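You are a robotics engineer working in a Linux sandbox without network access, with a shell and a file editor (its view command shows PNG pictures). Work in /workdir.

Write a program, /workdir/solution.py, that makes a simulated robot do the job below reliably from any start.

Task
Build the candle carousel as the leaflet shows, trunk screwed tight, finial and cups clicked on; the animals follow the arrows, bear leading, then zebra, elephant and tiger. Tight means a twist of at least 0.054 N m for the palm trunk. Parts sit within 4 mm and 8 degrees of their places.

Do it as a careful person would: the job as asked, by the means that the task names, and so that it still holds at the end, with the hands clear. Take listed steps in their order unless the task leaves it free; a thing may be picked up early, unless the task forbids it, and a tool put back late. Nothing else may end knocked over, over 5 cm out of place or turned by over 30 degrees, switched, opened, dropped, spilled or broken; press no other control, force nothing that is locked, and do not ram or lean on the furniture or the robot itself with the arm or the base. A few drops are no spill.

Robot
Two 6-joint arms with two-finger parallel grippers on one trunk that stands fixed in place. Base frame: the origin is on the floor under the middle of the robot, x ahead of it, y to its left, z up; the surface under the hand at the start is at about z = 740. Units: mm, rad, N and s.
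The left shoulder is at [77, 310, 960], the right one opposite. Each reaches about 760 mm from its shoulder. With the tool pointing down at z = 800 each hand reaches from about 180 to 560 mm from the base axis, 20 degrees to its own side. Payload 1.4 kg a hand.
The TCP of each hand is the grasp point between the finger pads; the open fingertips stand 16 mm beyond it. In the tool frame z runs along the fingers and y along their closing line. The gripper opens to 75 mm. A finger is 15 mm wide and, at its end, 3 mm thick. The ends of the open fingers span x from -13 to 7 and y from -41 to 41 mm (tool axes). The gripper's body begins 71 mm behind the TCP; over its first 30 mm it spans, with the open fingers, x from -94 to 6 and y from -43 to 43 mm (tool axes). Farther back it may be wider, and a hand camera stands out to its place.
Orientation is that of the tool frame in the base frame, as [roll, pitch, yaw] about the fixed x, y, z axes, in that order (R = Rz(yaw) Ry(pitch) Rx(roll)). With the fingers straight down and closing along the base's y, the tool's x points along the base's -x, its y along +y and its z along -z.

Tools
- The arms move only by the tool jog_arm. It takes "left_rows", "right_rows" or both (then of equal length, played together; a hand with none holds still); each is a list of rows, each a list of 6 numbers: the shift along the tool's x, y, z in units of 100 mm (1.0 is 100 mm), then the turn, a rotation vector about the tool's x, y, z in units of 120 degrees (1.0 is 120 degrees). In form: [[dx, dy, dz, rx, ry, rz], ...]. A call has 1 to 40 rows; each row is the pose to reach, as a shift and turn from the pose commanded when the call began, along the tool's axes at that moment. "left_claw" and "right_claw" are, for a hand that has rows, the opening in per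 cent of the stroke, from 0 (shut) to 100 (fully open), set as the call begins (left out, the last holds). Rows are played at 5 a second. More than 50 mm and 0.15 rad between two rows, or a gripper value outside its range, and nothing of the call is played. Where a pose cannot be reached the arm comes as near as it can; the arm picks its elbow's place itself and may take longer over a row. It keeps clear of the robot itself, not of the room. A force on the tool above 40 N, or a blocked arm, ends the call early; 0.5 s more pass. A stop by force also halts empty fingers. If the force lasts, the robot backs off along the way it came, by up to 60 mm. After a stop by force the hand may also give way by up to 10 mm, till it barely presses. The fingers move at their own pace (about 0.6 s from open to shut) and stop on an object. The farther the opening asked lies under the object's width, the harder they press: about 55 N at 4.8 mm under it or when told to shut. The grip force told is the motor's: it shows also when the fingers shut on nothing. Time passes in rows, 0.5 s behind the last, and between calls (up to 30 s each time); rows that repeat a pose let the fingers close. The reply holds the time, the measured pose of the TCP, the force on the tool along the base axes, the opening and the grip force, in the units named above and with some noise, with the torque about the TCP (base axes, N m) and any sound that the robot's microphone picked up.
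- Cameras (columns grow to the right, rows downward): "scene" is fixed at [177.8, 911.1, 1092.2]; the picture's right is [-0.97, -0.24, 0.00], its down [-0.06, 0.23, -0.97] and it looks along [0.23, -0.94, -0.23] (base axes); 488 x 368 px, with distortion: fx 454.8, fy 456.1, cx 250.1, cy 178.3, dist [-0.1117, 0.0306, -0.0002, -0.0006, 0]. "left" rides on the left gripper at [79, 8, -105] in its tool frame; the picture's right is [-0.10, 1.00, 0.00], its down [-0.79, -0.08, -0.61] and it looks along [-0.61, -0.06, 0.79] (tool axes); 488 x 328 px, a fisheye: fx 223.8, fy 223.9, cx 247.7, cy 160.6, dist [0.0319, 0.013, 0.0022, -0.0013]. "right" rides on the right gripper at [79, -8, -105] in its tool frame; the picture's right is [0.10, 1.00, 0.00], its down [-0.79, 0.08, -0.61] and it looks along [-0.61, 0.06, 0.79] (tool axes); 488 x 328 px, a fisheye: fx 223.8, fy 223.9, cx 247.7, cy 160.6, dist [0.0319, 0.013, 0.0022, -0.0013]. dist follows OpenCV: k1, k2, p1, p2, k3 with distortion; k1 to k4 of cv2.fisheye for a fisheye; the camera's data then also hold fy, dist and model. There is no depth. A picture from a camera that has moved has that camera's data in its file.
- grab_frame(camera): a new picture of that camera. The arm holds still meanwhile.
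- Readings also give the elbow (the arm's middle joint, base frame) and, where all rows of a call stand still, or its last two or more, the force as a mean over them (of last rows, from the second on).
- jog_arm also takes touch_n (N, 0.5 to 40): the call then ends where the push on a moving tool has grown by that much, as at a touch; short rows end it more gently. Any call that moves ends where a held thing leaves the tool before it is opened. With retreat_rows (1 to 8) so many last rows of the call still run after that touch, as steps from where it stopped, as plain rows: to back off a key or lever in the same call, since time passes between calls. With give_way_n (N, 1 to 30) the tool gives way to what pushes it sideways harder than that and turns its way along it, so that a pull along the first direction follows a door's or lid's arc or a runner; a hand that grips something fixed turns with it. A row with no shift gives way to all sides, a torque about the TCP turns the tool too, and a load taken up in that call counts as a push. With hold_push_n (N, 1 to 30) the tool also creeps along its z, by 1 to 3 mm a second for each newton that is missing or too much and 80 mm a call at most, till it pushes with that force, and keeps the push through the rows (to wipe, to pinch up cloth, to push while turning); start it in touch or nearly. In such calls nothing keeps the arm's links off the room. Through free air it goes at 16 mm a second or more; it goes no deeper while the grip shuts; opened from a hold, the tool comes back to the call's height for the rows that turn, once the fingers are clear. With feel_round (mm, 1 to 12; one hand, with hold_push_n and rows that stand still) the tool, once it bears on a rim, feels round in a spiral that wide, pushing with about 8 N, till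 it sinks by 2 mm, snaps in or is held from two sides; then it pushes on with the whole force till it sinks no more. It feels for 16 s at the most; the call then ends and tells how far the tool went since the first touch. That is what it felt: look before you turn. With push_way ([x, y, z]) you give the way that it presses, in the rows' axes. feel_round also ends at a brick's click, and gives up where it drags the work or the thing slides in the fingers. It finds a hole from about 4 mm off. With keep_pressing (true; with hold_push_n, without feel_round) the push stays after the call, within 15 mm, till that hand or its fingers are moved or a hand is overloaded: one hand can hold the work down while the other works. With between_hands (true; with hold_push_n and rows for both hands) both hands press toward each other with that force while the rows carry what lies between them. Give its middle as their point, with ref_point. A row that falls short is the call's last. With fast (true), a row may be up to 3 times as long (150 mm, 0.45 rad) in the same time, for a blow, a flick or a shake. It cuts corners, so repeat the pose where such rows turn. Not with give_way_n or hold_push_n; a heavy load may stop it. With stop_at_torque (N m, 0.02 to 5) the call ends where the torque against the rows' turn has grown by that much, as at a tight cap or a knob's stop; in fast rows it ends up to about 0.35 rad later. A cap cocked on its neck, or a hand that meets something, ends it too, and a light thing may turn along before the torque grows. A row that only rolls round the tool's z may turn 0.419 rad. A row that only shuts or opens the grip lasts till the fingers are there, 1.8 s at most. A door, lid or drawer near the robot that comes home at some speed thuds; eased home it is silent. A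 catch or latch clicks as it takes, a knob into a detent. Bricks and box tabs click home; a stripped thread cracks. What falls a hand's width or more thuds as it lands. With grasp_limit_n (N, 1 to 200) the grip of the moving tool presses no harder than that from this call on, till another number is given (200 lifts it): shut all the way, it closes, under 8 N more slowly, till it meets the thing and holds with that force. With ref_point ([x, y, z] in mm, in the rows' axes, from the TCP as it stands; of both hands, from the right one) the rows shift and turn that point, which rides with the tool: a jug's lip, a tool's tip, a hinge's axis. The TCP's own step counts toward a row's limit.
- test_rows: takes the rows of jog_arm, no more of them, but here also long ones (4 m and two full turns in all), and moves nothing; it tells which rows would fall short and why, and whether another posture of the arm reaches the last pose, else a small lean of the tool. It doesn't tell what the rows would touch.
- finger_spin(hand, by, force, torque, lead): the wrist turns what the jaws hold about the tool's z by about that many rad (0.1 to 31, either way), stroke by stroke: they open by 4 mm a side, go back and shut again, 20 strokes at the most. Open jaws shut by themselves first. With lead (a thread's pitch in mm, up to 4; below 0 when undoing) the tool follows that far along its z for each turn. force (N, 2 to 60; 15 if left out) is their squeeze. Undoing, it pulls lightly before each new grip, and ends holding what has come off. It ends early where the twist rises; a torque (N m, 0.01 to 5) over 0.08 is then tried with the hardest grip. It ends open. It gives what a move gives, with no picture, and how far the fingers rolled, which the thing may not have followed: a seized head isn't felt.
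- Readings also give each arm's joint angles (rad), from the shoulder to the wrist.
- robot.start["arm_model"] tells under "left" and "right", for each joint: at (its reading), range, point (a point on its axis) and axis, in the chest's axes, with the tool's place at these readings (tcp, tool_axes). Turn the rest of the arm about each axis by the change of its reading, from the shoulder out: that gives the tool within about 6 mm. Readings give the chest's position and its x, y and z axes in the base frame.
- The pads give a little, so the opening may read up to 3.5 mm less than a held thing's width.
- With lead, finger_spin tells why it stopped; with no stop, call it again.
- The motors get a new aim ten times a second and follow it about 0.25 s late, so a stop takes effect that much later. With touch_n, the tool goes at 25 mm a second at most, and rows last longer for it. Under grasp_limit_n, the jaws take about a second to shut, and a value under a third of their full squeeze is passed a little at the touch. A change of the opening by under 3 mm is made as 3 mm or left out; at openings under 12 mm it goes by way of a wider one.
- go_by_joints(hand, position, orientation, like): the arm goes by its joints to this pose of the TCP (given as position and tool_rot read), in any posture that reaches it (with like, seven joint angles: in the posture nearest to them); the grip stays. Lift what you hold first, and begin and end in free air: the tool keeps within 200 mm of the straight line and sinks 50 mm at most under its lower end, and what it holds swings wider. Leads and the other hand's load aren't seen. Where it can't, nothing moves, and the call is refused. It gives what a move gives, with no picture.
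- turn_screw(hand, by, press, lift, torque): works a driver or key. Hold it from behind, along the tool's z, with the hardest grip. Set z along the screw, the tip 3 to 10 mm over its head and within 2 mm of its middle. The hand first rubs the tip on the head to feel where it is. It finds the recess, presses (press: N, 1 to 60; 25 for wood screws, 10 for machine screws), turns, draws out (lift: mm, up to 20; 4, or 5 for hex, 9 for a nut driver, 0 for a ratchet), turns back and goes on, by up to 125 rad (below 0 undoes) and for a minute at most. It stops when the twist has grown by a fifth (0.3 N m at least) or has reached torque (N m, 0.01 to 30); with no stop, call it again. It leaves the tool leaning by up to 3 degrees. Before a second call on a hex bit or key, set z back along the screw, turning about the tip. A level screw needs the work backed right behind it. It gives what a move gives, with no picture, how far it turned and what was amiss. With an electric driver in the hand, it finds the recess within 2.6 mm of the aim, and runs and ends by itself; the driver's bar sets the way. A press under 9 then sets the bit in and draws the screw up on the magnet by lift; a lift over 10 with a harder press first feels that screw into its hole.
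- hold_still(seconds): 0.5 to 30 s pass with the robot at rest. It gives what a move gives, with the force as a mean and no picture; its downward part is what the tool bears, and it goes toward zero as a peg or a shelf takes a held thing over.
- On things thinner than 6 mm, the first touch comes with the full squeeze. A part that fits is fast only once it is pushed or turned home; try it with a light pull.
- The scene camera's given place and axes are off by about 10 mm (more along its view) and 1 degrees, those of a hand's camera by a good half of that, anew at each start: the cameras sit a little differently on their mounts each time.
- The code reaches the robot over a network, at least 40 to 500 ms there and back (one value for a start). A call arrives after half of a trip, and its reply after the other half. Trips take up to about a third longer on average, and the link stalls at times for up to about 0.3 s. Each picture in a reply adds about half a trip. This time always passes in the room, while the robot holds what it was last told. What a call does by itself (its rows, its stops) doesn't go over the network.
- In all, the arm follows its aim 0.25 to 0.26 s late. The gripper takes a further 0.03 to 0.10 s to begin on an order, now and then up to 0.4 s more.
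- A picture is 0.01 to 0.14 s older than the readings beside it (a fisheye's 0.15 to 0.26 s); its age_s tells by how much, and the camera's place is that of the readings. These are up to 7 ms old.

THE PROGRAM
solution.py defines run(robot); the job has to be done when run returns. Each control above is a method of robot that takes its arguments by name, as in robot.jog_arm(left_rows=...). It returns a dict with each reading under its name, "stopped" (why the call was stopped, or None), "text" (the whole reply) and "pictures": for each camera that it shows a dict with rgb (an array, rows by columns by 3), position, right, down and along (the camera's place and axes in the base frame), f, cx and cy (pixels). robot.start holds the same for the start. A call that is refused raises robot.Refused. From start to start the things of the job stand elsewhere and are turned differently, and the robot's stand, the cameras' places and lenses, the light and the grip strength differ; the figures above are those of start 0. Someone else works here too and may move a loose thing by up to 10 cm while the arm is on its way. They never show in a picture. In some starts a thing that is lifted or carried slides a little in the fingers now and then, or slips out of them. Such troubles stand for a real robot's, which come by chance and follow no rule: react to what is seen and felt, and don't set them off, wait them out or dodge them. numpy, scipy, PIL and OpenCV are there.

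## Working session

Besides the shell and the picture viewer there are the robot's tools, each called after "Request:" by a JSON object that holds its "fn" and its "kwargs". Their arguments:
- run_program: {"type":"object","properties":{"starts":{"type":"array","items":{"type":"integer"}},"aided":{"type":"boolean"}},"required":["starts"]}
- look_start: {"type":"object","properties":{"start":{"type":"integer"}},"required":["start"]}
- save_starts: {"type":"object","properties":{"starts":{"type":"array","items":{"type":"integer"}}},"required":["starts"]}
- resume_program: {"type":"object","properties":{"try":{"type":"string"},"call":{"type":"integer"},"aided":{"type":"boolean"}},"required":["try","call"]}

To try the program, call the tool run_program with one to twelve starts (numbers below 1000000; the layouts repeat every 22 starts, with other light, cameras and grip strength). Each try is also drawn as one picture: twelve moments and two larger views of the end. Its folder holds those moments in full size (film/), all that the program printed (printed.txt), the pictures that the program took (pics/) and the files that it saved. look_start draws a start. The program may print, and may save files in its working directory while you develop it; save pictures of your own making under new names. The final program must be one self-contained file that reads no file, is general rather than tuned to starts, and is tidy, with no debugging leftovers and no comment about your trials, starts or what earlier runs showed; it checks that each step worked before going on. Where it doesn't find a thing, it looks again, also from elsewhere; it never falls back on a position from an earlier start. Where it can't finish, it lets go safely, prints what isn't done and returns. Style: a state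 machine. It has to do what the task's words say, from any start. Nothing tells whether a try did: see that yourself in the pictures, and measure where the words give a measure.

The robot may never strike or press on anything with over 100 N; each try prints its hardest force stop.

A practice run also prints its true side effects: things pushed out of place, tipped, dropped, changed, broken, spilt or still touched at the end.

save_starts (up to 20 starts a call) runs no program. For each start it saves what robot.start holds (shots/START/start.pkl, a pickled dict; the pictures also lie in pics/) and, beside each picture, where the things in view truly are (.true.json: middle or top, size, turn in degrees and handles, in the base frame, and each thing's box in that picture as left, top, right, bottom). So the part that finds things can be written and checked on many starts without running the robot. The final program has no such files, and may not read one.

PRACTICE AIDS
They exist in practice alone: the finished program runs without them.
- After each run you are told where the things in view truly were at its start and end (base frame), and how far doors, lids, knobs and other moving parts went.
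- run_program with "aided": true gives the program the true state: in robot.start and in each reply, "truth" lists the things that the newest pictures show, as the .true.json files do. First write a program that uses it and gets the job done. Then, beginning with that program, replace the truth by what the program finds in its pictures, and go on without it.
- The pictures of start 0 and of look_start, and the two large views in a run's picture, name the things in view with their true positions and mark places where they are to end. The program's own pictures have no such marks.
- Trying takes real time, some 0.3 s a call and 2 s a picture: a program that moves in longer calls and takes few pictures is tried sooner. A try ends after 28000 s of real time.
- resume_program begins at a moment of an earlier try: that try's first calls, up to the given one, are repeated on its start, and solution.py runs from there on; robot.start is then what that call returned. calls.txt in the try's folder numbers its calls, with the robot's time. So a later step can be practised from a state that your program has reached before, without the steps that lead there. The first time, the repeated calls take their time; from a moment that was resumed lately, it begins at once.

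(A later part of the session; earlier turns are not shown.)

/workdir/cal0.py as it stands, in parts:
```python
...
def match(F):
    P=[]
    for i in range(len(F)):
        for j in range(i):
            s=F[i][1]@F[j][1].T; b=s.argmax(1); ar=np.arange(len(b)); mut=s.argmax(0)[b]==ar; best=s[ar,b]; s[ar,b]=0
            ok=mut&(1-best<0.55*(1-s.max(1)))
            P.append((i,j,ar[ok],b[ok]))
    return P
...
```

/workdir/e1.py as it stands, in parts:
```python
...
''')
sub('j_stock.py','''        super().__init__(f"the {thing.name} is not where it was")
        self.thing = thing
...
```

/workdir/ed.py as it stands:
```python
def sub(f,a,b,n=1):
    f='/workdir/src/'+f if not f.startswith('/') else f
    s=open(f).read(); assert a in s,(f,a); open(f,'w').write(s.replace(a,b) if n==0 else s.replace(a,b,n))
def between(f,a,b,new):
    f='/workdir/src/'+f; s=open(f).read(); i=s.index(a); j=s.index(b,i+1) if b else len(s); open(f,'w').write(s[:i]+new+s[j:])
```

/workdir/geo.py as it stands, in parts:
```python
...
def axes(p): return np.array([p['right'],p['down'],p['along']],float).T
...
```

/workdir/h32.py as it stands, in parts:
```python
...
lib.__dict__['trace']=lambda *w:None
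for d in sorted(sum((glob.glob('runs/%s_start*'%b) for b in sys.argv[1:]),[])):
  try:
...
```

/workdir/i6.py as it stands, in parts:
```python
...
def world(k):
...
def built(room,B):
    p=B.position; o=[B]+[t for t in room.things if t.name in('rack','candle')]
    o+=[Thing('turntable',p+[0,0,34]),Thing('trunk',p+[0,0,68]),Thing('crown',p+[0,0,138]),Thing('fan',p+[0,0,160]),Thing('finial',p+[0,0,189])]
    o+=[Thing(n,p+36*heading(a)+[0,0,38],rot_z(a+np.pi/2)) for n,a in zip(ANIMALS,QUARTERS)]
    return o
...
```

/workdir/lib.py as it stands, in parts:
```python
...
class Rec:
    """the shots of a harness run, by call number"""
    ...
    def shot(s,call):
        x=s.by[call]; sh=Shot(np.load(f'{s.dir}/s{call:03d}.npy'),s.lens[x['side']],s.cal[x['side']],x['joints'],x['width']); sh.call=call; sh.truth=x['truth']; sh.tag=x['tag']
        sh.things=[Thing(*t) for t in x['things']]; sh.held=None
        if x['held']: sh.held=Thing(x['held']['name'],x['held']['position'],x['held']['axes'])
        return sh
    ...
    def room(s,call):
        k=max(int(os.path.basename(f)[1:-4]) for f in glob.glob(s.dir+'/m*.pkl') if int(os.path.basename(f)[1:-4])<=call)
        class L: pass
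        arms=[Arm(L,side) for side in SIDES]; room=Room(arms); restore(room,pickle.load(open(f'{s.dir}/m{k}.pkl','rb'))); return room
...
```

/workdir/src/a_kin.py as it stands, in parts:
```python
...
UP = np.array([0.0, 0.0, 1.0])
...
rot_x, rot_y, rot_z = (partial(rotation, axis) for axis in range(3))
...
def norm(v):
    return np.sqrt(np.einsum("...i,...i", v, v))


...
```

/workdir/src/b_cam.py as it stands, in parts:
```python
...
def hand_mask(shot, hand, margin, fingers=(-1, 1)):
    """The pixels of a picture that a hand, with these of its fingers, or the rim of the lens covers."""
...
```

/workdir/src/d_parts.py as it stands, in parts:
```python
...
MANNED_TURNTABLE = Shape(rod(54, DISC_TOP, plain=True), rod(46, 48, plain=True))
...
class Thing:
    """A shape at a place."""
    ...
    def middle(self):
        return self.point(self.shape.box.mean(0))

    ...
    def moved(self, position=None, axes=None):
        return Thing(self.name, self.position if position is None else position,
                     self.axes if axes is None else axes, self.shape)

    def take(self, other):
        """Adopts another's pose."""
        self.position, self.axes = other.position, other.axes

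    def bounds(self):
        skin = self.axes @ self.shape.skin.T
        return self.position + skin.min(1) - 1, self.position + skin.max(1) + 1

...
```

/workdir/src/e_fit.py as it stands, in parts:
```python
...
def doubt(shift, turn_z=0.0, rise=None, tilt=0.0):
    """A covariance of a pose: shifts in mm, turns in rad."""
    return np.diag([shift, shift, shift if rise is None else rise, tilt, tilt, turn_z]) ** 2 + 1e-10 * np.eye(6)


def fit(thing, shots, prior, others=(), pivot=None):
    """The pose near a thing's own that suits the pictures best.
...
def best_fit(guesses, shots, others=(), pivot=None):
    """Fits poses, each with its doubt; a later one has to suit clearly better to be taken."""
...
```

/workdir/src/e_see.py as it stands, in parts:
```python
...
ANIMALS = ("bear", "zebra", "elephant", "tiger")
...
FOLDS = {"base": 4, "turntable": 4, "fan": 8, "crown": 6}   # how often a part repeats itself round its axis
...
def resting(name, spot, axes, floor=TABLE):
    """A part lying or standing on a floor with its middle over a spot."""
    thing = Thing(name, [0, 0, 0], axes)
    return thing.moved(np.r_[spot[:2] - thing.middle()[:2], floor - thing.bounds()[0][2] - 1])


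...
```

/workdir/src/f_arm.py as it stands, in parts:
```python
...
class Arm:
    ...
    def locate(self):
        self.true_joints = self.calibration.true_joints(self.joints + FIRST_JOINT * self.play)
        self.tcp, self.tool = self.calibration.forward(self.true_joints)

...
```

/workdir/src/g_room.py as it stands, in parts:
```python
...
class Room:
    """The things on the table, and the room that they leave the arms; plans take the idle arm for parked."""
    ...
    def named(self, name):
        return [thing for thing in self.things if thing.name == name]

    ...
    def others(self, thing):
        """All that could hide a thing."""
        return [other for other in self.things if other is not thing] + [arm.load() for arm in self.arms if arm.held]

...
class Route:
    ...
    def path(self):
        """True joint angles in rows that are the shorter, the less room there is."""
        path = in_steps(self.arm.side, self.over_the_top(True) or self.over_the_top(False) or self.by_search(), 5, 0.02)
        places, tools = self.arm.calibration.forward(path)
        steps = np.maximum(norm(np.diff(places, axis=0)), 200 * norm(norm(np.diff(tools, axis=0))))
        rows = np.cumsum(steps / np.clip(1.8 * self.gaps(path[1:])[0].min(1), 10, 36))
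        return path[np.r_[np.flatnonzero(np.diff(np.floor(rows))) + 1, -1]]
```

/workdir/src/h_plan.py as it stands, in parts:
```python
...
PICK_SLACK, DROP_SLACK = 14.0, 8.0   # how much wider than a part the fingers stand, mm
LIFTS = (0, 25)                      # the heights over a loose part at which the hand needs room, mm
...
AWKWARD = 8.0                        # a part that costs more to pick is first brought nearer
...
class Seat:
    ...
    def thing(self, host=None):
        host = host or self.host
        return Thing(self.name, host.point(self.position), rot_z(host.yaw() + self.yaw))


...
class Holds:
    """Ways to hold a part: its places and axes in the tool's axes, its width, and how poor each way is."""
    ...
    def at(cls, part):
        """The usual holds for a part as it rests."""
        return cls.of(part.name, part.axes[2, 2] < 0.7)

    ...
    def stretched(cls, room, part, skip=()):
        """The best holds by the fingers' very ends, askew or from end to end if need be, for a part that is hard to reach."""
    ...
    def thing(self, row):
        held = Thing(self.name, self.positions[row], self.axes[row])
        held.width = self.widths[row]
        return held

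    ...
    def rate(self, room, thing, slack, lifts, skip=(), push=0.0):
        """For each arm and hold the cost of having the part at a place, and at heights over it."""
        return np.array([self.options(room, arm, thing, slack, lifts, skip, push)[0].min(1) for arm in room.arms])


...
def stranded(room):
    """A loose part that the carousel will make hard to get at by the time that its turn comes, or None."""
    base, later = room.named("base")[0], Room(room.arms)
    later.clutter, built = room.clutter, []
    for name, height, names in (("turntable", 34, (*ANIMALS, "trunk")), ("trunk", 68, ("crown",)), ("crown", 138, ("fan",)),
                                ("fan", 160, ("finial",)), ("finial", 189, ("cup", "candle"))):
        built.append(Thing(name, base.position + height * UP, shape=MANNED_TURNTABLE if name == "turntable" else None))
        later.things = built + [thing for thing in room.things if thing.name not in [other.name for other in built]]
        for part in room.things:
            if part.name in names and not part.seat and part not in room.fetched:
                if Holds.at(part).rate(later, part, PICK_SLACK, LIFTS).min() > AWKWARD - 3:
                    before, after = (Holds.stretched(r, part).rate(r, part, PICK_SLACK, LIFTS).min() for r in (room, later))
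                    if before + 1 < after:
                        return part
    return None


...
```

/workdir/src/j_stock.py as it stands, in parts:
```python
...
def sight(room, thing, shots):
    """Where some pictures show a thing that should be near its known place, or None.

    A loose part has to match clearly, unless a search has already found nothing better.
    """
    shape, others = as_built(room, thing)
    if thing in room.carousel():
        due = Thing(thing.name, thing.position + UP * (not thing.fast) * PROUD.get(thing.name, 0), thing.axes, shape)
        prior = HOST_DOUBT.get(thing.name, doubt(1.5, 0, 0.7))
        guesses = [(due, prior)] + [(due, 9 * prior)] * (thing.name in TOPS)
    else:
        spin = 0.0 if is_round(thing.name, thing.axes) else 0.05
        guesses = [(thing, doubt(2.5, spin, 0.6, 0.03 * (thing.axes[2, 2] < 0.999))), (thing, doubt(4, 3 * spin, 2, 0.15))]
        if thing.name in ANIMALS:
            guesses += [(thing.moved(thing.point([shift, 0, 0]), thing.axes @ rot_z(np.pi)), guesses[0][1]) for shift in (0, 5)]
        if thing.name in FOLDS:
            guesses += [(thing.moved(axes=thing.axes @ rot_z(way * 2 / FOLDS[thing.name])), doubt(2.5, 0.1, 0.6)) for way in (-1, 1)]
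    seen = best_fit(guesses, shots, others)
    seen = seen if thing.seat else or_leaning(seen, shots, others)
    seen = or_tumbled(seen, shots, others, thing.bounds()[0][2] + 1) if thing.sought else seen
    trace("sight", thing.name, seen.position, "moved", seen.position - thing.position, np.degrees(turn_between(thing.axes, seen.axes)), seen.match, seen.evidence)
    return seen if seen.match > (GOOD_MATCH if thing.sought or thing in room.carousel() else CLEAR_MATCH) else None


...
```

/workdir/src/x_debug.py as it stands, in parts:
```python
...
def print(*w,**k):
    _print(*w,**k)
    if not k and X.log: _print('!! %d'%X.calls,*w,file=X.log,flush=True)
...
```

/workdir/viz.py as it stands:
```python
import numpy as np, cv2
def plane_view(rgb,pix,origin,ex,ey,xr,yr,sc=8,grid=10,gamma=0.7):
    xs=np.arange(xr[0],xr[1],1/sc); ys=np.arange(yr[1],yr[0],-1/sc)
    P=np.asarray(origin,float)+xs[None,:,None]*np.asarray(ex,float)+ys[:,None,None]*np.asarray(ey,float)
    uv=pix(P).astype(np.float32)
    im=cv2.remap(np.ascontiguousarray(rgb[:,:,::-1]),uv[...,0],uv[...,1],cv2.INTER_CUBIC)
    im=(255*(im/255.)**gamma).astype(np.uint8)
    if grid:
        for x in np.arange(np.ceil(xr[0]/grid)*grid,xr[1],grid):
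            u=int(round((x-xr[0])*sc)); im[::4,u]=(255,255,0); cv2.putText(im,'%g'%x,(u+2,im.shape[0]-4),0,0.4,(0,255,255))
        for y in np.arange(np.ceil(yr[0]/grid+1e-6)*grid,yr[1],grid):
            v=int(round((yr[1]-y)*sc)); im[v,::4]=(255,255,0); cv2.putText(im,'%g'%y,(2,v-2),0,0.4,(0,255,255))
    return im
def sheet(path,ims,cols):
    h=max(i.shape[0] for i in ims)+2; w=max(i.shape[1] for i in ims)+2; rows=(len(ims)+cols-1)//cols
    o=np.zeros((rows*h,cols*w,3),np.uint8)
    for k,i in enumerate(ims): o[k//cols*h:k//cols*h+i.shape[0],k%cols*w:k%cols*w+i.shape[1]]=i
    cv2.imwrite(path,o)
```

```bash
cd /workdir; cat src/e_fit.py; cat src/x_debug.py; grep -h "sight finial" runs/05[5-8]*/log.txt | awk '{print $(NF-1)}' | sort | uniq -c | tr '\n' ' '; tail -5 runs/055_start109/printed.txt
```

```text
# -------------------------------------------- fitting shapes to the pictures

TONES = np.array([[0.35, 0.45, 0.2], [1.3, -1.3, 0], [0.0, 1.0, -1.0]], np.float32)   # lightness and two hues
SAMPLE = 0.5                                                                          # pixels
SWELL = 0.4                                                                           # pixels
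SPREAD = np.random.default_rng(0).normal(size=(1200, 6))


def sample(image, pixels):
    pixels = pixels.astype(np.float32)
    flat = cv2.remap(image, pixels[..., 0].reshape(len(pixels), -1), pixels[..., 1].reshape(len(pixels), -1),
                     cv2.INTER_LINEAR, borderMode=cv2.BORDER_REPLICATE)
    return flat.reshape(pixels.shape[:-1] + image.shape[2:])


def in_view(shot, points):
    """Which points lie inside the picture and are not behind the hand."""
    pixels = np.round(shot.pixels(points)).astype(int)
    inside = ((pixels > 2) & (pixels < shot.lens.size - 3)).all(-1)
    pixels = np.clip(pixels, 0, shot.lens.size - 1)
    in_hand = (points - shot.tcp) @ shot.tool
    before_fingers = (norm(in_hand) < 70) & ((np.abs(in_hand[..., 1]) < shot.width / 2 + 1.5) | (in_hand[..., 0] > FINGER_FRONT))
    return inside & (~shot.covered[pixels[..., 1], pixels[..., 0]] | before_fingers)


def unhidden(place, points, things):
    """Which points none of the things hides from a camera's place."""
    seen, ways = np.ones(len(points), bool), unit(place - points)
    for thing in things:
        offsets = thing.middle() - points
        aside = offsets - ways * np.clip((offsets * ways).sum(1), 0, SIGHT_STEPS[-1])[:, None]
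        rows = np.flatnonzero(seen & (norm(aside) < norm(np.ptp(thing.shape.box, axis=0)) / 2))
        if len(rows):
            seen[rows] = ~thing.hides(points[rows], ways[rows])
    return seen


def visible_edges(shot, thing, others):
    """The middles and runs of the bits of a thing's edges that a picture shows, and for its outline the way outward."""
    edges = thing.shape.edges
    to_camera = (shot.place - thing.position) @ thing.axes - edges[:, 0]
    facing = np.einsum("nki,ni->nk", edges[:, 2:], to_camera) > 0
    rim = facing[:, 0] != facing[:, 1]
    edges, rim = (rows[rim | (facing[:, 0] & thing.shape.sharp)] for rows in (edges, rim))
    points = thing.point(edges[:, 0])
    keep = in_view(shot, points)
    stride = keep.sum() // 260 + 1
    edges, points, rim = edges[keep][::stride] @ thing.axes.T, points[keep][::stride], rim[keep][::stride]
    outward = unit(edges[:, 2] + edges[:, 3])
    keep = unhidden(shot.place, points + 0.3 * outward, [thing] + others)
    return points[keep], stride * edges[keep, 1], (outward * rim[:, None])[keep]


class Trace:
    """How sharply a picture changes on short lines across the edges that a thing would show there."""

    def __init__(self, shot, points, runs, outward, pivot, reach):
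        sight = points.mean(0) - shot.place
        self.wobble = linalg.block_diag(shot.doubt + (0.2 + 0.002 * norm(sight)) ** 2 * np.eye(3) + 0.012 ** 2 * np.outer(sight, sight),
                                        SWELL ** 2)
        self.scale = shot.lens.focal[0] / norm(sight)  # DBG
        pixels = shot.pixels(points)
        run = shot.pixels(points + runs / 2) - shot.pixels(points - runs / 2)
        along = unit(run)
        self.across = along[:, ::-1] * [1, -1]
        self.weights = np.minimum(norm(run), 3.0) / 3
        shifts = np.stack([((shot.pixels(points + 0.1 * e) - pixels) * self.across).sum(1) for e in np.eye(3)], 1) * 10
        self.slopes = np.c_[shifts, np.cross(points - pivot, shifts), np.sign((shifts * outward).sum(1))]
        self.offsets = np.arange(-reach, reach + SAMPLE / 2, SAMPLE)
        lines = pixels[:, None] + self.across[:, None] * self.offsets[:, None]
        colour = sum(sample(shot.rgb, lines + k * along[:, None]).astype(np.float32) for k in (-1, 0, 1)) / 3
        change = norm(ndimage.gaussian_filter1d(np.log(colour + 25) @ TONES.T, 1.3, axis=1, order=1)) / SAMPLE
        self.strength = change / (change + 0.07)
        self.strength[sample(shot.covered.view(np.uint8), lines) > shot.covered.view(np.uint8)[
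            tuple(np.round(pixels[:, ::-1]).astype(int).T)][:, None]] = 0.2
        middle = self.strength[:, 1:-1]
        rise, fall = middle - self.strength[:, :-2], middle - self.strength[:, 2:]
        clarity = ((rise > 0) & (fall >= 0)) * np.clip(middle - 0.15, 0, 0.45) / 0.45
        peaks = np.arange(len(middle))[:, None], np.argsort(-clarity, axis=1)[:, :int(reach / 3) + 2]
        self.clarity, rise, fall = clarity[peaks], rise[peaks], fall[peaks]
        self.places = self.offsets[peaks[1] + 1] + SAMPLE / 2 * np.clip((rise - fall) / np.maximum(rise + fall, 1e-6), -1, 1)

    def scores(self, steps, blur):
        """How well the edges would lie after each of some small moves."""
        table = ndimage.gaussian_filter1d(self.strength, blur / SAMPLE, axis=1)
        table -= ndimage.gaussian_filter1d(self.strength, (2 * blur + 1.5) / SAMPLE, axis=1)
        rows = np.arange(len(table))[::2]
        index = (steps @ self.slopes[rows, :6].T / SAMPLE).astype(np.float32) + np.float32(len(self.offsets) / 2)
        return table.take(index.clip(0, len(self.offsets) - 1).astype(np.int32) + rows * len(self.offsets)) @ self.weights[rows]

    def nearest(self, step, width):
        """For each line the offset of the edge nearest to where a move puts it, and how clear that edge is."""
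        merit = self.clarity * np.exp(-0.5 * ((self.places - (self.slopes @ step)[:, None]) / width) ** 2)
        best = np.arange(len(merit)), merit.argmax(1)
        return self.places[best], merit[best]

    def equations(self, step, width):
        """Normal equations for the move, from the edges nearest to where a move puts them."""
        offsets, merit = self.nearest(step, width)
        weighted = self.slopes.T * merit * self.weights / 0.6 ** 2
        return weighted @ self.slopes, weighted @ offsets


def refine(traces, step, stiffness, total):
    """Pulls a move onto the edges; gives merit, move and stiffness.

    Each picture may sit a little off, and may show the outline a little swollen or shrunk.
    """
    free, moves = [0, 1, 2, 6], np.zeros((len(traces), 7))
    moves[:, :6] = step
    for width in (1.5, 1.0, 0.8):
        normals, targets = map(np.array, zip(*(t.equations(move, width) for t, move in zip(traces, moves))))
        give = np.linalg.inv(normals[:, free][..., free] + np.linalg.inv([t.wobble for t in traces]))
        ease = normals[:, :6, free] @ give
        normal = (normals[:, :6, :6] - ease @ normals[:, free, :6]).sum(0) + stiffness
        step = np.linalg.solve(normal, (targets[:, :6] - np.matvec(ease, targets[:, free])).sum(0) - stiffness @ total)
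        moves[:] = np.r_[step, 0]
        moves[:, free] += np.matvec(give, targets[:, free] - normals[:, free, :6] @ step)
    refine.fat = np.mean([m[6] / t.scale for m, t in zip(moves, traces)])  # DBG
    return sum(t.nearest(move, 0.8)[1] @ t.weights for t, move in zip(traces, moves)), step, normal


def doubt(shift, turn_z=0.0, rise=None, tilt=0.0):
    """A covariance of a pose: shifts in mm, turns in rad."""
    return np.diag([shift, shift, shift if rise is None else rise, tilt, tilt, turn_z]) ** 2 + 1e-10 * np.eye(6)


def fit(thing, shots, prior, others=(), pivot=None):
    """The pose near a thing's own that suits the pictures best.

    The result carries its covariance and its match: the share of its edges that the pictures bear out.
    """
    pivot = thing.middle() if pivot is None else pivot
    root, stiffness = np.linalg.cholesky(prior), np.linalg.inv(prior)
    total, posed = np.zeros(6), thing.moved()
    posed.match, posed.evidence, posed.covariance = 0.0, 0.0, prior
    for search in (1.0, 0.25, 0.0):
        centre = pivot + total[:3]
        traces = []
        for shot in shots:
            points, runs, outward = visible_edges(shot, posed, list(others))
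            if len(points) >= 8:
                scale = shot.lens.focal[0] / norm(points - shot.place).min()
                swing = np.sqrt(prior.diagonal()[:3].max() + prior.diagonal()[3:].max() * norm(points - centre).max() ** 2)
                traces.append(Trace(shot, points, runs, outward, centre, np.ceil(4 + min(2.5 * search * swing * scale, 26))))
        if not traces:
            return posed
        starts = [np.zeros(6)]
        if search:
            steps = search * SPREAD[:int(search * len(SPREAD))] @ root.T
            lines = np.vstack([t.slopes[:, :6] for t in traces])
            apart = lines.T @ lines / len(lines)
            scores = sum(t.scores(steps, np.clip(search * np.sqrt(np.trace(apart @ prior)) / 5, 0.4, 1.5)) for t in traces)
            for _ in range(5 if search == 1 else 2):
                starts.append(steps[np.argmax(scores)])
                scores[((steps - starts[-1]) @ apart * (steps - starts[-1])).sum(1) < 1.5] = -np.inf
        merit, step, normal = max((refine(traces, start, stiffness, total) for start in starts),
                                  key=lambda r: r[0] * (1 - 0.01 * (total + r[1]) @ stiffness @ (total + r[1])))
        total += step
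        posed = thing.moved(pivot + total[:3] + turn(total[3:]) @ (thing.position - pivot), turn(total[3:]) @ thing.axes)
        posed.evidence = sum(t.weights.sum() for t in traces)
        posed.match, posed.covariance = merit / posed.evidence, np.linalg.inv(normal)
        posed.fat = refine.fat  # DBG
    return posed


def best_fit(guesses, shots, others=(), pivot=None):
    """Fits poses, each with its doubt; a later one has to suit clearly better to be taken."""
    best = None
    for pose, prior in guesses:
        seen = fit(pose, shots, prior, others, pivot)
        if best is None or seen.match > best.match + 0.05:
            best = seen
    return best


# ---- debugging harness
import pickle,time,os,json,traceback,sys
np.set_printoptions(precision=1,suppress=True,linewidth=220)
class X: drops=0; calls=0; truth={}; all=None; log=None; shots=[]; B=None; t=0; state=''
def trace(*w):
    if w[0] in('peck','gripped','lowered to') and X.all:
        a=X.B.hand.arm; nm=X.B.part.name; T=[t for t in X.all if t['name'].split()[-1]==nm]
        if T: t=min(T,key=lambda t:norm(np.array(t['centre'])-a.tcp)); w=(*w[:-1],'|T',t['centre'],t['tilt'],(a.load() if a.held else X.B.part).middle(),w[-1])
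    if X.log: print('  %d'%X.calls,*[('%.2f'%x if isinstance(x,float) else x) for x in w],file=X.log,flush=True)
_print=print
def print(*w,**k):
    _print(*w,**k)
    if not k and X.log: _print('!! %d'%X.calls,*w,file=X.log,flush=True)
def yp(R): return '%d/%d'%(np.degrees(bearing(np.cross(R[:,1],UP))),np.degrees(np.arctan2(-R[2,0],-R[2,2])))
class Spy:
    def __init__(s,robot): s.r=robot; s.start=robot.start; s.Refused=robot.Refused
    def __getattr__(s,name):
        def f(**kw):
            r=getattr(s.r,name)(**kw); X.calls+=1; X.t=r.get('t',X.t)
            if r.get('truth'): X.all=r['truth']
            if r.get('stopped') or r.get('heard') or 'out of reach' in r.get('text',''): trace('CALL',name,r.get('stopped'),r.get('heard'),[l for l in r['text'].split('\n') if 'reach' in l])
            return r
        return f
_look=Arm.look
def look(a):
    sh=_look(a); sh.call=X.calls; sh.truth=X.all; sh.state=X.state; sh.held=next((b.load() for b in X.B.room.arms if b.held),None); w=[(b.tcp,b.tool,b.width) for b in X.B.room.arms if b.held]; sh.pic=len(X.shots)
    X.shots.append(dict(side=sh.side,joints=sh.joints,width=sh.width,tag=X.state,call=X.calls,truth=X.all,slack=sh.slack,worker=w,held=flat(sh.held) if sh.held else None,things=[(t.name,t.position,t.axes) for t in X.B.room.things])); np.save('s%03d.npy'%X.calls,sh.rgb); return sh
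Arm.look=look
def flat(t,things=()):
    d={k:v for k,v in vars(t).items() if k not in('shape','seat','gripped')}
    if t.seat: d['seat']={**vars(t.seat),'host':things.index(t.seat.host)}
    return d
def unflat(ds):
    T=[Thing(d['name'],d['position']) for d in ds]
    for t,d in zip(T,ds):
        vars(t).update(d)
        if d.get('seat'):
            t.seat=Seat.__new__(Seat); vars(t.seat).update(d['seat']); t.seat.host=T[d['seat']['host']]
            t.shape=SEATED_SHAPES.get(t.name,t.shape)
    return T
def dump(B):
    room=B.room
    pickle.dump(dict(calls=X.calls,things=[flat(t,room.things) for t in room.things],clutter=(room.clutter.heights,room.clutter.front),side=B.hand.arm.side,last_seen=B.last_seen,
        arms=[{k:(vars(v) if k=='calibration' else v) for k,v in vars(a).items() if k not in('link','held')} for a in room.arms]),open('m%d.pkl'%X.calls,'wb'))
def restore(room,d):
    room.things=unflat(d['things']); C=room.clutter=Clutter.__new__(Clutter); C.heights,C.front=d['clutter']
    zs=np.arange(C.CORNER[2],C.END[2],C.CELL); C.field=np.float32(ndimage.distance_transform_edt(zs-TABLE>C.heights[...,None])-0.5)*C.CELL
    for a,v in zip(room.arms,d['arms']): v=dict(v); vars(a.calibration).update(v.pop('calibration')); vars(a).update(v)
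OPT={}
_travel=Hand.travel
def travel(h,joints):
    a=h.arm
    if OPT.get('drop') and a.held and not hasattr(a.held,'rolled'):
        a.held.rolled=True; rng=np.random.default_rng()
        if rng.random()<OPT['drop']*OPT.get('w',{}).get(a.held.name,1) and X.drops<OPT.get('most',4):
            X.drops+=1; path=Route(h.room,a,joints).path(); k=rng.integers(2,8); a.follow(path[:k],learn=False)
            trace('INJECT drop',a.held.name,a.load().middle(),'row',k,len(path)); w=a.width; a.grip(w+9); a.link.call('hold_still',seconds=0.5); a.grip(0); raise Trouble('the held thing left the tool (injected)')
    return _travel(h,joints)
Hand.travel=travel
def run(robot):
    X.log=open('log.txt','w'); B=X.B=Builder(Spy(robot)); opt=OPT; t0=time.process_time()
    def spy(name):
        f=getattr(B,name)
        def g():
            X.state=name
            if name=='choose':
                dump(B)
                if opt.get('until') and sum(bool(p.seat) and (p.fast or p.name not in PROUD) for p in B.room.things)>=opt['until']: return None
            else: _print('%d t%.0f cpu%.0f'%(X.calls,X.t,time.process_time()-t0),name.upper(),B.part.name if B.part else '',file=X.log,flush=True)
            return f()
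        g.__name__=name; setattr(B,name,g)
    for n in 'survey choose plan pick set_down insert verify look_again click screw tow search find_carousel recover inspect finish'.split(): spy(n)
    if robot.start['t']>5:
        d=pickle.load(open('/workdir/runs/%s.pkl'%opt['resume'],'rb')); restore(B.room,d); X.calls=d['calls']; B.hand=B.hands[d['side']]; B.last_seen=d['last_seen']; B.survey=B.choose
    try: B.run()
    except Exception: _print(traceback.format_exc(),file=X.log); raise
    finally:
        pickle.dump((X.shots,{a.side:vars(a.calibration) for a in B.room.arms}),open('shots2.pkl','wb')); trace('END t%.0f cpu%.0f'%(X.t,time.process_time()-t0))
      1 0.30       1 0.48       1 0.49       1 0.50       1 0.52       1 0.57       1 0.58       3 0.60       4 0.63       2 0.64       6 0.65       5 0.66       5 0.67       1 0.68       4 0.69       9 0.70       6 0.71       2 0.72       9 0.73       5 0.74      13 0.75      12 0.76       8 0.77       6 0.78      16 0.79      13 0.80      10 0.81      10 0.82       4 0.83       5 0.84       6 0.85       3 0.86       3 0.87 plan: no hand can bring the cup to its place
plan: no hand can bring the cup to its place
plan: no hand can bring the cup to its place
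plan: no hand can bring the cup to its place
not done: cup, candle, candle, candle, candle
```

```bash
cd /workdir; cat > h33.py <<'E'
from lib import *
import lib,time,re
lib.__dict__['trace']=lambda *w:None
for d in sorted(sum((glob.glob('runs/%s_start*'%b) for b in sys.argv[1:]),[])):
  try:
    R=Rec(os.path.basename(d)); state=None; o=[]
    for l in open(d+'/log.txt'):
        m=re.match(r'(\d+) t\d+ cpu\d+ (\w+) ?(\w*)',l)
        if m: state,start,nm=m[2],int(m[1]),m[3]
        m=re.match(r' +(\d+) sight finial',l)
        if m and state=='PICK':
            call=int(m[1]); S=[R.shot(c) for c in sorted(R.by) if start<c<=call]; room=R.room(call)
            for s in S: s.covered=hand_mask(s,s,3)
            f=room.named('finial')[0]; f.take(next(t for t in S[-1].things if t.name=='finial'))
            if f.axes[2,2]>0.7: continue
            oth=room.others(f)
            a=best_fit([(f,doubt(2.5,0.05,0.6,0.03)),(f,doubt(4,0.15,2,0.15))],S,oth)
            rev=[fit(resting(f.name,f.middle()+sft*f.axes[:,2],rot_z(np.pi)@f.axes),S,doubt(3,0.2,0.6,0.03),oth) for sft in (-4,0)]
            b=max(rev,key=lambda x:x.match)
            o.append('%s n%d m%.2f rev %.2f %.2f%s'%(f.middle()[:2].round(),len(S),a.match,rev[0].match,rev[1].match,' <<<<' if b.match>a.match-0.03 else ''))
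    print(d[5:],' || '.join(o),flush=True)
  except Exception as e: print(d,repr(e))
E
python3 h33.py 058 056 > o1.txt & python3 h33.py 057 055 > o2.txt; wait; cat o1.txt o2.txt
```

```text
056_start112 [678.  57.] n3 m0.73 rev 0.43 0.41 || [ 345. -135.] n3 m0.87 rev 0.36 0.44
056_start113 
056_start114 
056_start115 
056_start116 [553.  49.] n3 m0.75 rev 0.56 0.39
056_start117 [604. -49.] n2 m0.79 rev 0.55 0.52 || [ 330. -211.] n3 m0.85 rev 0.42 0.43 || [ 404. -330.] n5 m0.79 rev 0.49 0.42
056_start118 [278. -27.] n3 m0.87 rev 0.37 0.46 || [356.  22.] n5 m0.81 rev 0.46 0.44
056_start119 [610. 148.] n3 m0.81 rev 0.46 0.48 || [382. 126.] n5 m0.75 rev 0.36 0.37 || [344. 130.] n5 m0.79 rev 0.46 0.45 || [342. 132.] n5 m0.82 rev 0.46 0.47
056_start120 [492. 174.] n3 m0.84 rev 0.45 0.42
056_start121 [207.  20.] n3 m0.78 rev 0.41 0.39 || [241. -60.] n2 m0.74 rev 0.37 0.35 || [ 273. -199.] n5 m0.71 rev 0.48 0.39 || [ 177. -412.] n3 m0.61 rev 0.40 0.46 || [ 176. -411.] n3 m0.74 rev 0.44 0.47 || [ 346. -346.] n3 m0.78 rev 0.53 0.46 || [ 345. -346.] n5 m0.77 rev 0.47 0.48
056_start122 [418. 107.] n3 m0.80 rev 0.45 0.44
056_start123 [556.  59.] n3 m0.85 rev 0.55 0.54 || [345.  74.] n3 m0.78 rev 0.42 0.40
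058_start132 [609. -93.] n2 m0.85 rev 0.61 0.65 || [ 330. -242.] n3 m0.82 rev 0.32 0.43
058_start134 [678.  56.] n3 m0.76 rev 0.41 0.35 || [ 344. -137.] n3 m0.86 rev 0.37 0.43
058_start138 [553.  49.] n3 m0.82 rev 0.34 0.35
058_start139 [604. -50.] n2 m0.80 rev 0.67 0.68 || [ 329. -210.] n3 m0.84 rev 0.37 0.39
058_start140 
058_start141 [612. 147.] n3 m0.80 rev 0.45 0.44 || [377. 120.] n3 m0.79 rev 0.39 0.38
058_start142 
058_start151 [668. 142.] n3 m0.79 rev 0.34 0.39 || [360. 165.] n3 m0.84 rev 0.34 0.34
058_start152 [687.  74.] n3 m0.77 rev 0.37 0.42 || [359. -45.] n3 m0.73 rev 0.45 0.47
058_start153 [ 674. -178.] n2 m0.57 rev 0.80 0.78 <<<< || [ 671. -184.] n2 m0.30 rev 0.17 0.15
058_start157 [656. 108.] n3 m0.66 rev 0.35 0.34 || [358.  31.] n3 m0.83 rev 0.41 0.48
058_start158 [ 722. -174.] n2 m0.71 rev 0.48 0.50 || [421. 196.] n3 m0.76 rev 0.58 0.56
055_start100 [419. 106.] n3 m0.81 rev 0.45 0.42
055_start101 [556.  58.] n3 m0.79 rev 0.52 0.50 || [345.  76.] n3 m0.76 rev 0.36 0.39
055_start102 [659.  22.] n3 m0.77 rev 0.35 0.38 || [419.  91.] n3 m0.79 rev 0.54 0.43
055_start103 [555. -92.] n2 m0.70 rev 0.49 0.50
055_start104 [660. -50.] n3 m0.73 rev 0.42 0.34 || [ 360. -345.] n2 m0.77 rev 0.41 0.41
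055_start105 [680. 147.] n3 m0.70 rev 0.50 0.50 || [363.  -3.] n3 m0.52 rev 0.45 0.45 || [364.  -2.] n5 m0.74 rev 0.41 0.43
055_start106 [670.  75.] n3 m0.77 rev 0.39 0.40 || [331.  14.] n3 m0.83 rev 0.34 0.35
055_start107 [667. 143.] n3 m0.80 rev 0.42 0.45 || [360. -15.] n3 m0.82 rev 0.43 0.36
055_start108 [687.  75.] n3 m0.79 rev 0.37 0.47 || [346. -90.] n3 m0.79 rev 0.45 0.41
055_start109 [ 674. -176.] n3 m0.58 rev 0.68 0.68 <<<< || [362. 152.] n3 m0.49 rev 0.30 0.19 || [372. 166.] n5 m0.74 rev 0.51 0.53 || [ 374. -315.] n3 m0.81 rev 0.41 0.48
055_start110 [608. -92.] n2 m0.87 rev 0.64 0.66 || [316. -60.] n3 m0.77 rev 0.42 0.37
055_start111 [439. 177.] n3 m0.78 rev 0.46 0.44
057_start124 [660.  23.] n3 m0.76 rev 0.37 0.41 || [419.  90.] n3 m0.73 rev 0.51 0.46
057_start125 [556. -92.] n2 m0.68 rev 0.48 0.48
057_start126 [661. -51.] n3 m0.70 rev 0.35 0.34 || [660. -51.] n3 m0.73 rev 0.46 0.43 || [377. 165.] n3 m0.80 rev 0.47 0.49
057_start127 [681. 148.] n3 m0.66 rev 0.56 0.59 || [361.  -1.] n3 m0.70 rev 0.44 0.43
057_start128 [671.  74.] n3 m0.75 rev 0.40 0.40 || [330. -75.] n3 m0.81 rev 0.22 0.32
057_start129 
057_start130 [687.  73.] n3 m0.76 rev 0.43 0.32 || [361. -45.] n3 m0.80 rev 0.44 0.41
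057_start131 
057_start133 [439. 178.] n3 m0.76 rev 0.44 0.46
057_start135 [656. 108.] n3 m0.70 rev 0.32 0.31 || [362.  30.] n3 m0.81 rev 0.47 0.47
057_start136 
057_start137 [539.  20.] n3 m0.77 rev 0.48 0.50 || [360. 165.] n3 m0.86 rev 0.35 0.43
```

```bash
cd /workdir; python3 - <<'E'
from ed import *
sub('j_stock.py','''        if thing.name in FOLDS:
            guesses += [(thing.moved(axes''','''        if thing.axes[2, 2] < 0.7:
            end_for_end = resting(thing.name, thing.middle(), rot_z(np.pi) @ thing.axes, thing.bounds()[0][2] + 1)
            guesses.append((end_for_end, doubt(3, 4 * spin, 0.6, 0.6 * spin)))
        if thing.name in FOLDS:
            guesses += [(thing.moved(axes''')
E
cat > h34.py <<'E'
from lib import *
import lib,i6,time
lib.__dict__['trace']=lambda *w:None
for k in map(int,sys.argv[1:]):
    room=i6.world(k); room.clutter=room.clutter[0]
    for a in room.arms: a.locate()
    base, later = room.named("base")[0], Room(room.arms)
    later.clutter, built = room.clutter, []; o=[]
    for name, height, names in (("turntable", 34, (*ANIMALS, "trunk")), ("trunk", 68, ("crown",)), ("crown", 138, ("fan",)),
                                ("fan", 160, ("finial",)), ("finial", 189, ("cup", "candle"))):
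        built.append(Thing(name, base.position + height * UP, shape=MANNED_TURNTABLE if name == "turntable" else None))
        later.things = built + [thing for thing in room.things if thing.name not in [other.name for other in built]]
        for part in room.things:
            if part.name in names:
                u=Holds.at(part).rate(later, part, PICK_SLACK, LIFTS).min()
                if u > AWKWARD - 3:
                    try: before, after = (Holds.stretched(r, part).rate(r, part, PICK_SLACK, LIFTS).min() for r in (room, later))
                    except Trouble: before=after=-1
                    o.append('%s%s d%d u%.0f %.1f/%.1f'%(part.name[:3],(part.middle()-base.position)[:2].round().astype(int),norm((part.middle()-base.position)[:2]),min(u,99),before,after))
    print('L%d'%k,base.position[:2].round(),' | '.join(o),flush=True)
E
python3 h34.py 0 1 2 3 4 5 6 7 8 9 10 > o1.txt & python3 h34.py 11 12 13 14 15 16 17 18 19 20 21 > o2.txt; wait; cat o1.txt o2.txt
```

```text
L0 [ 482. -131.] 
L1 [ 531. -114.] tig[173 -29] d175 u99 6.7/12.2 | cup[213 201] d293 u99 inf/9.8
L2 [ 524. -205.] bea[ 48 295] d298 u99 1.8/1.8 | fin[154 261] d302 u99 3.4/3.4
L3 [ 560. -133.] fin[ 97 241] d259 u99 5.7/5.7 | cup[177 190] d259 u6 4.5/4.5
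L4 [ 569. -122.] fin[154 -51] d162 u99 3.4/4.3 | cup[134 314] d341 u99 3.9/3.9
L5 [ 530. -114.] 
L6 [ 482. -114.] 
L7 [459. -80.] fin[147  31] d149 u99 1.8/2.5
L8 [ 433. -115.] ele[183 292] d344 u99 4.9/4.9 | cup[293 227] d370 u99 3.5/3.5
L9 [ 531. -165.] fin[ 80 311] d321 u99 3.3/3.3
L10 [ 433. -114.] 
L11 [ 382. -166.] ele[123 304] d328 u99 2.2/2.2
L12 [ 471. -147.] 
L13 [ 481. -214.] ele[172 208] d269 u99 6.0/6.0
L14 [ 480. -213.] fin[180 236] d296 u99 2.9/2.9
L15 [ 431. -115.] 
L16 [ 532. -115.] fin[130  63] d144 u99 4.5/inf
L17 [582. -92.] fin[101 239] d259 u99 3.9/3.9
L18 [ 415. -149.] fin[257 222] d339 u99 6.2/6.2
L19 [ 552. -116.] fin[116 258] d282 u99 3.1/3.1
L20 [ 566. -122.] fin[122 197] d231 u99 4.2/4.2
L21 [ 530. -161.] fin[146 -17] d146 u99 1.6/2.4
```

```bash
cd /workdir; sed -i 's/if before + 1 < after:/if before + 0.3 < after:/' src/h_plan.py; python3 dry.py 4 21 > o1.txt & python3 dry.py 7 11 > o2.txt; wait; cat o1.txt o2.txt
```

```text
L4 43s c793 r2617 p264 colR2/3 FETCH:finR3(w27 h3) turR1/2 beaR1/7 zebR1/1 eleR0/2 tigR1/3 truL0/1 croR2/4 fanR2/3 finR5/6 [r2] cupL2/3 (-38/54) [r4] cupR2/3 (41/54) [r4] [r2] TOW[-68 -57] 1.0 cupL2/14r cupR2/6 (128/-35) [r5] FETCH:cupL4(w21 h3) cupR3/6 (-101/-40) [r4] canL0/1 (-51/54) canR0/1 (28/59) canL1/4 (-81/64) canR1/5 (78/64) ***the carousel is built*** | watch n39 [[220, 280, 350], [3, 16, 20], [15, 35, 77]] search n23 max1s
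L21 38s c812 r2732 p267 colR2/3 FETCH:finR2(w21 h2) turR1/2 beaL0/12r beaR0/6 zebL0/1 eleR0/1 tigR1/2 truR0/1 croR2/4 fanR2/3 finL2/3 [r1] cupL2/3 (-48/54) [r4] cupR2/3 (41/54) [r3] cupL2/13r cupR2/5 (-98/-40) [r4] cupL4/16r cupR2/5 (131/-35) [r5] canL0/1 (-48/54) canR0/1 (31/59) canL1/4 (-78/64) canR2/3 (-98/-34) ***the carousel is built*** | watch n40 [[220, 280, 350], [6, 15, 27], [19, 33, 78]] search n18 max1s
L7 48s c755 r2602 p253 colR2/3 FETCH:finR2(w21 h2) turR1/1 beaL1/13 zebR0/1 eleR0/1 tigR0/8r tigL0/2 truL0/0 croR2/3 fanR2/3 finR2/4 [r1] cupL2/3 (-38/54) [r4] cupR2/3 (41/54) [r3] cupR3/8 (101/59) [r4] cupL3/8 (-88/59) [r5] canL1/1 (-38/54) canR0/1 (41/54) canR2/3 (-78/-19) canL1/3 (-98/64) ***the carousel is built*** | watch n38 [[219, 280, 301], [11, 16, 20], [16, 30, 65]] search n31 max1s
L11 55s c758 r2790 p247 colR2/3 turR1/1 beaR2/26 zebR3/3 FETCH:eleL2(w15 h2) eleR1/2 tigL2/11r tigR1/2 truL0/0 croR2/4 fanR2/3 finR4/17r finL2/3 [r1] cupL2/3 (-49/54) [r3] cupR3/5 (-49/-35) [r3] cupR5/8 (40/-14) [r3] cupL2/5 (-109/54) [r3] canL1/1 (-49/54) canR1/2 (-19/-14) canR1/2 (70/-10) canR1/2 (-89/-25) ***the carousel is built*** | watch n39 [[219, 280, 350], [6, 16, 35], [18, 38, 76]] search n32 max3s
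```

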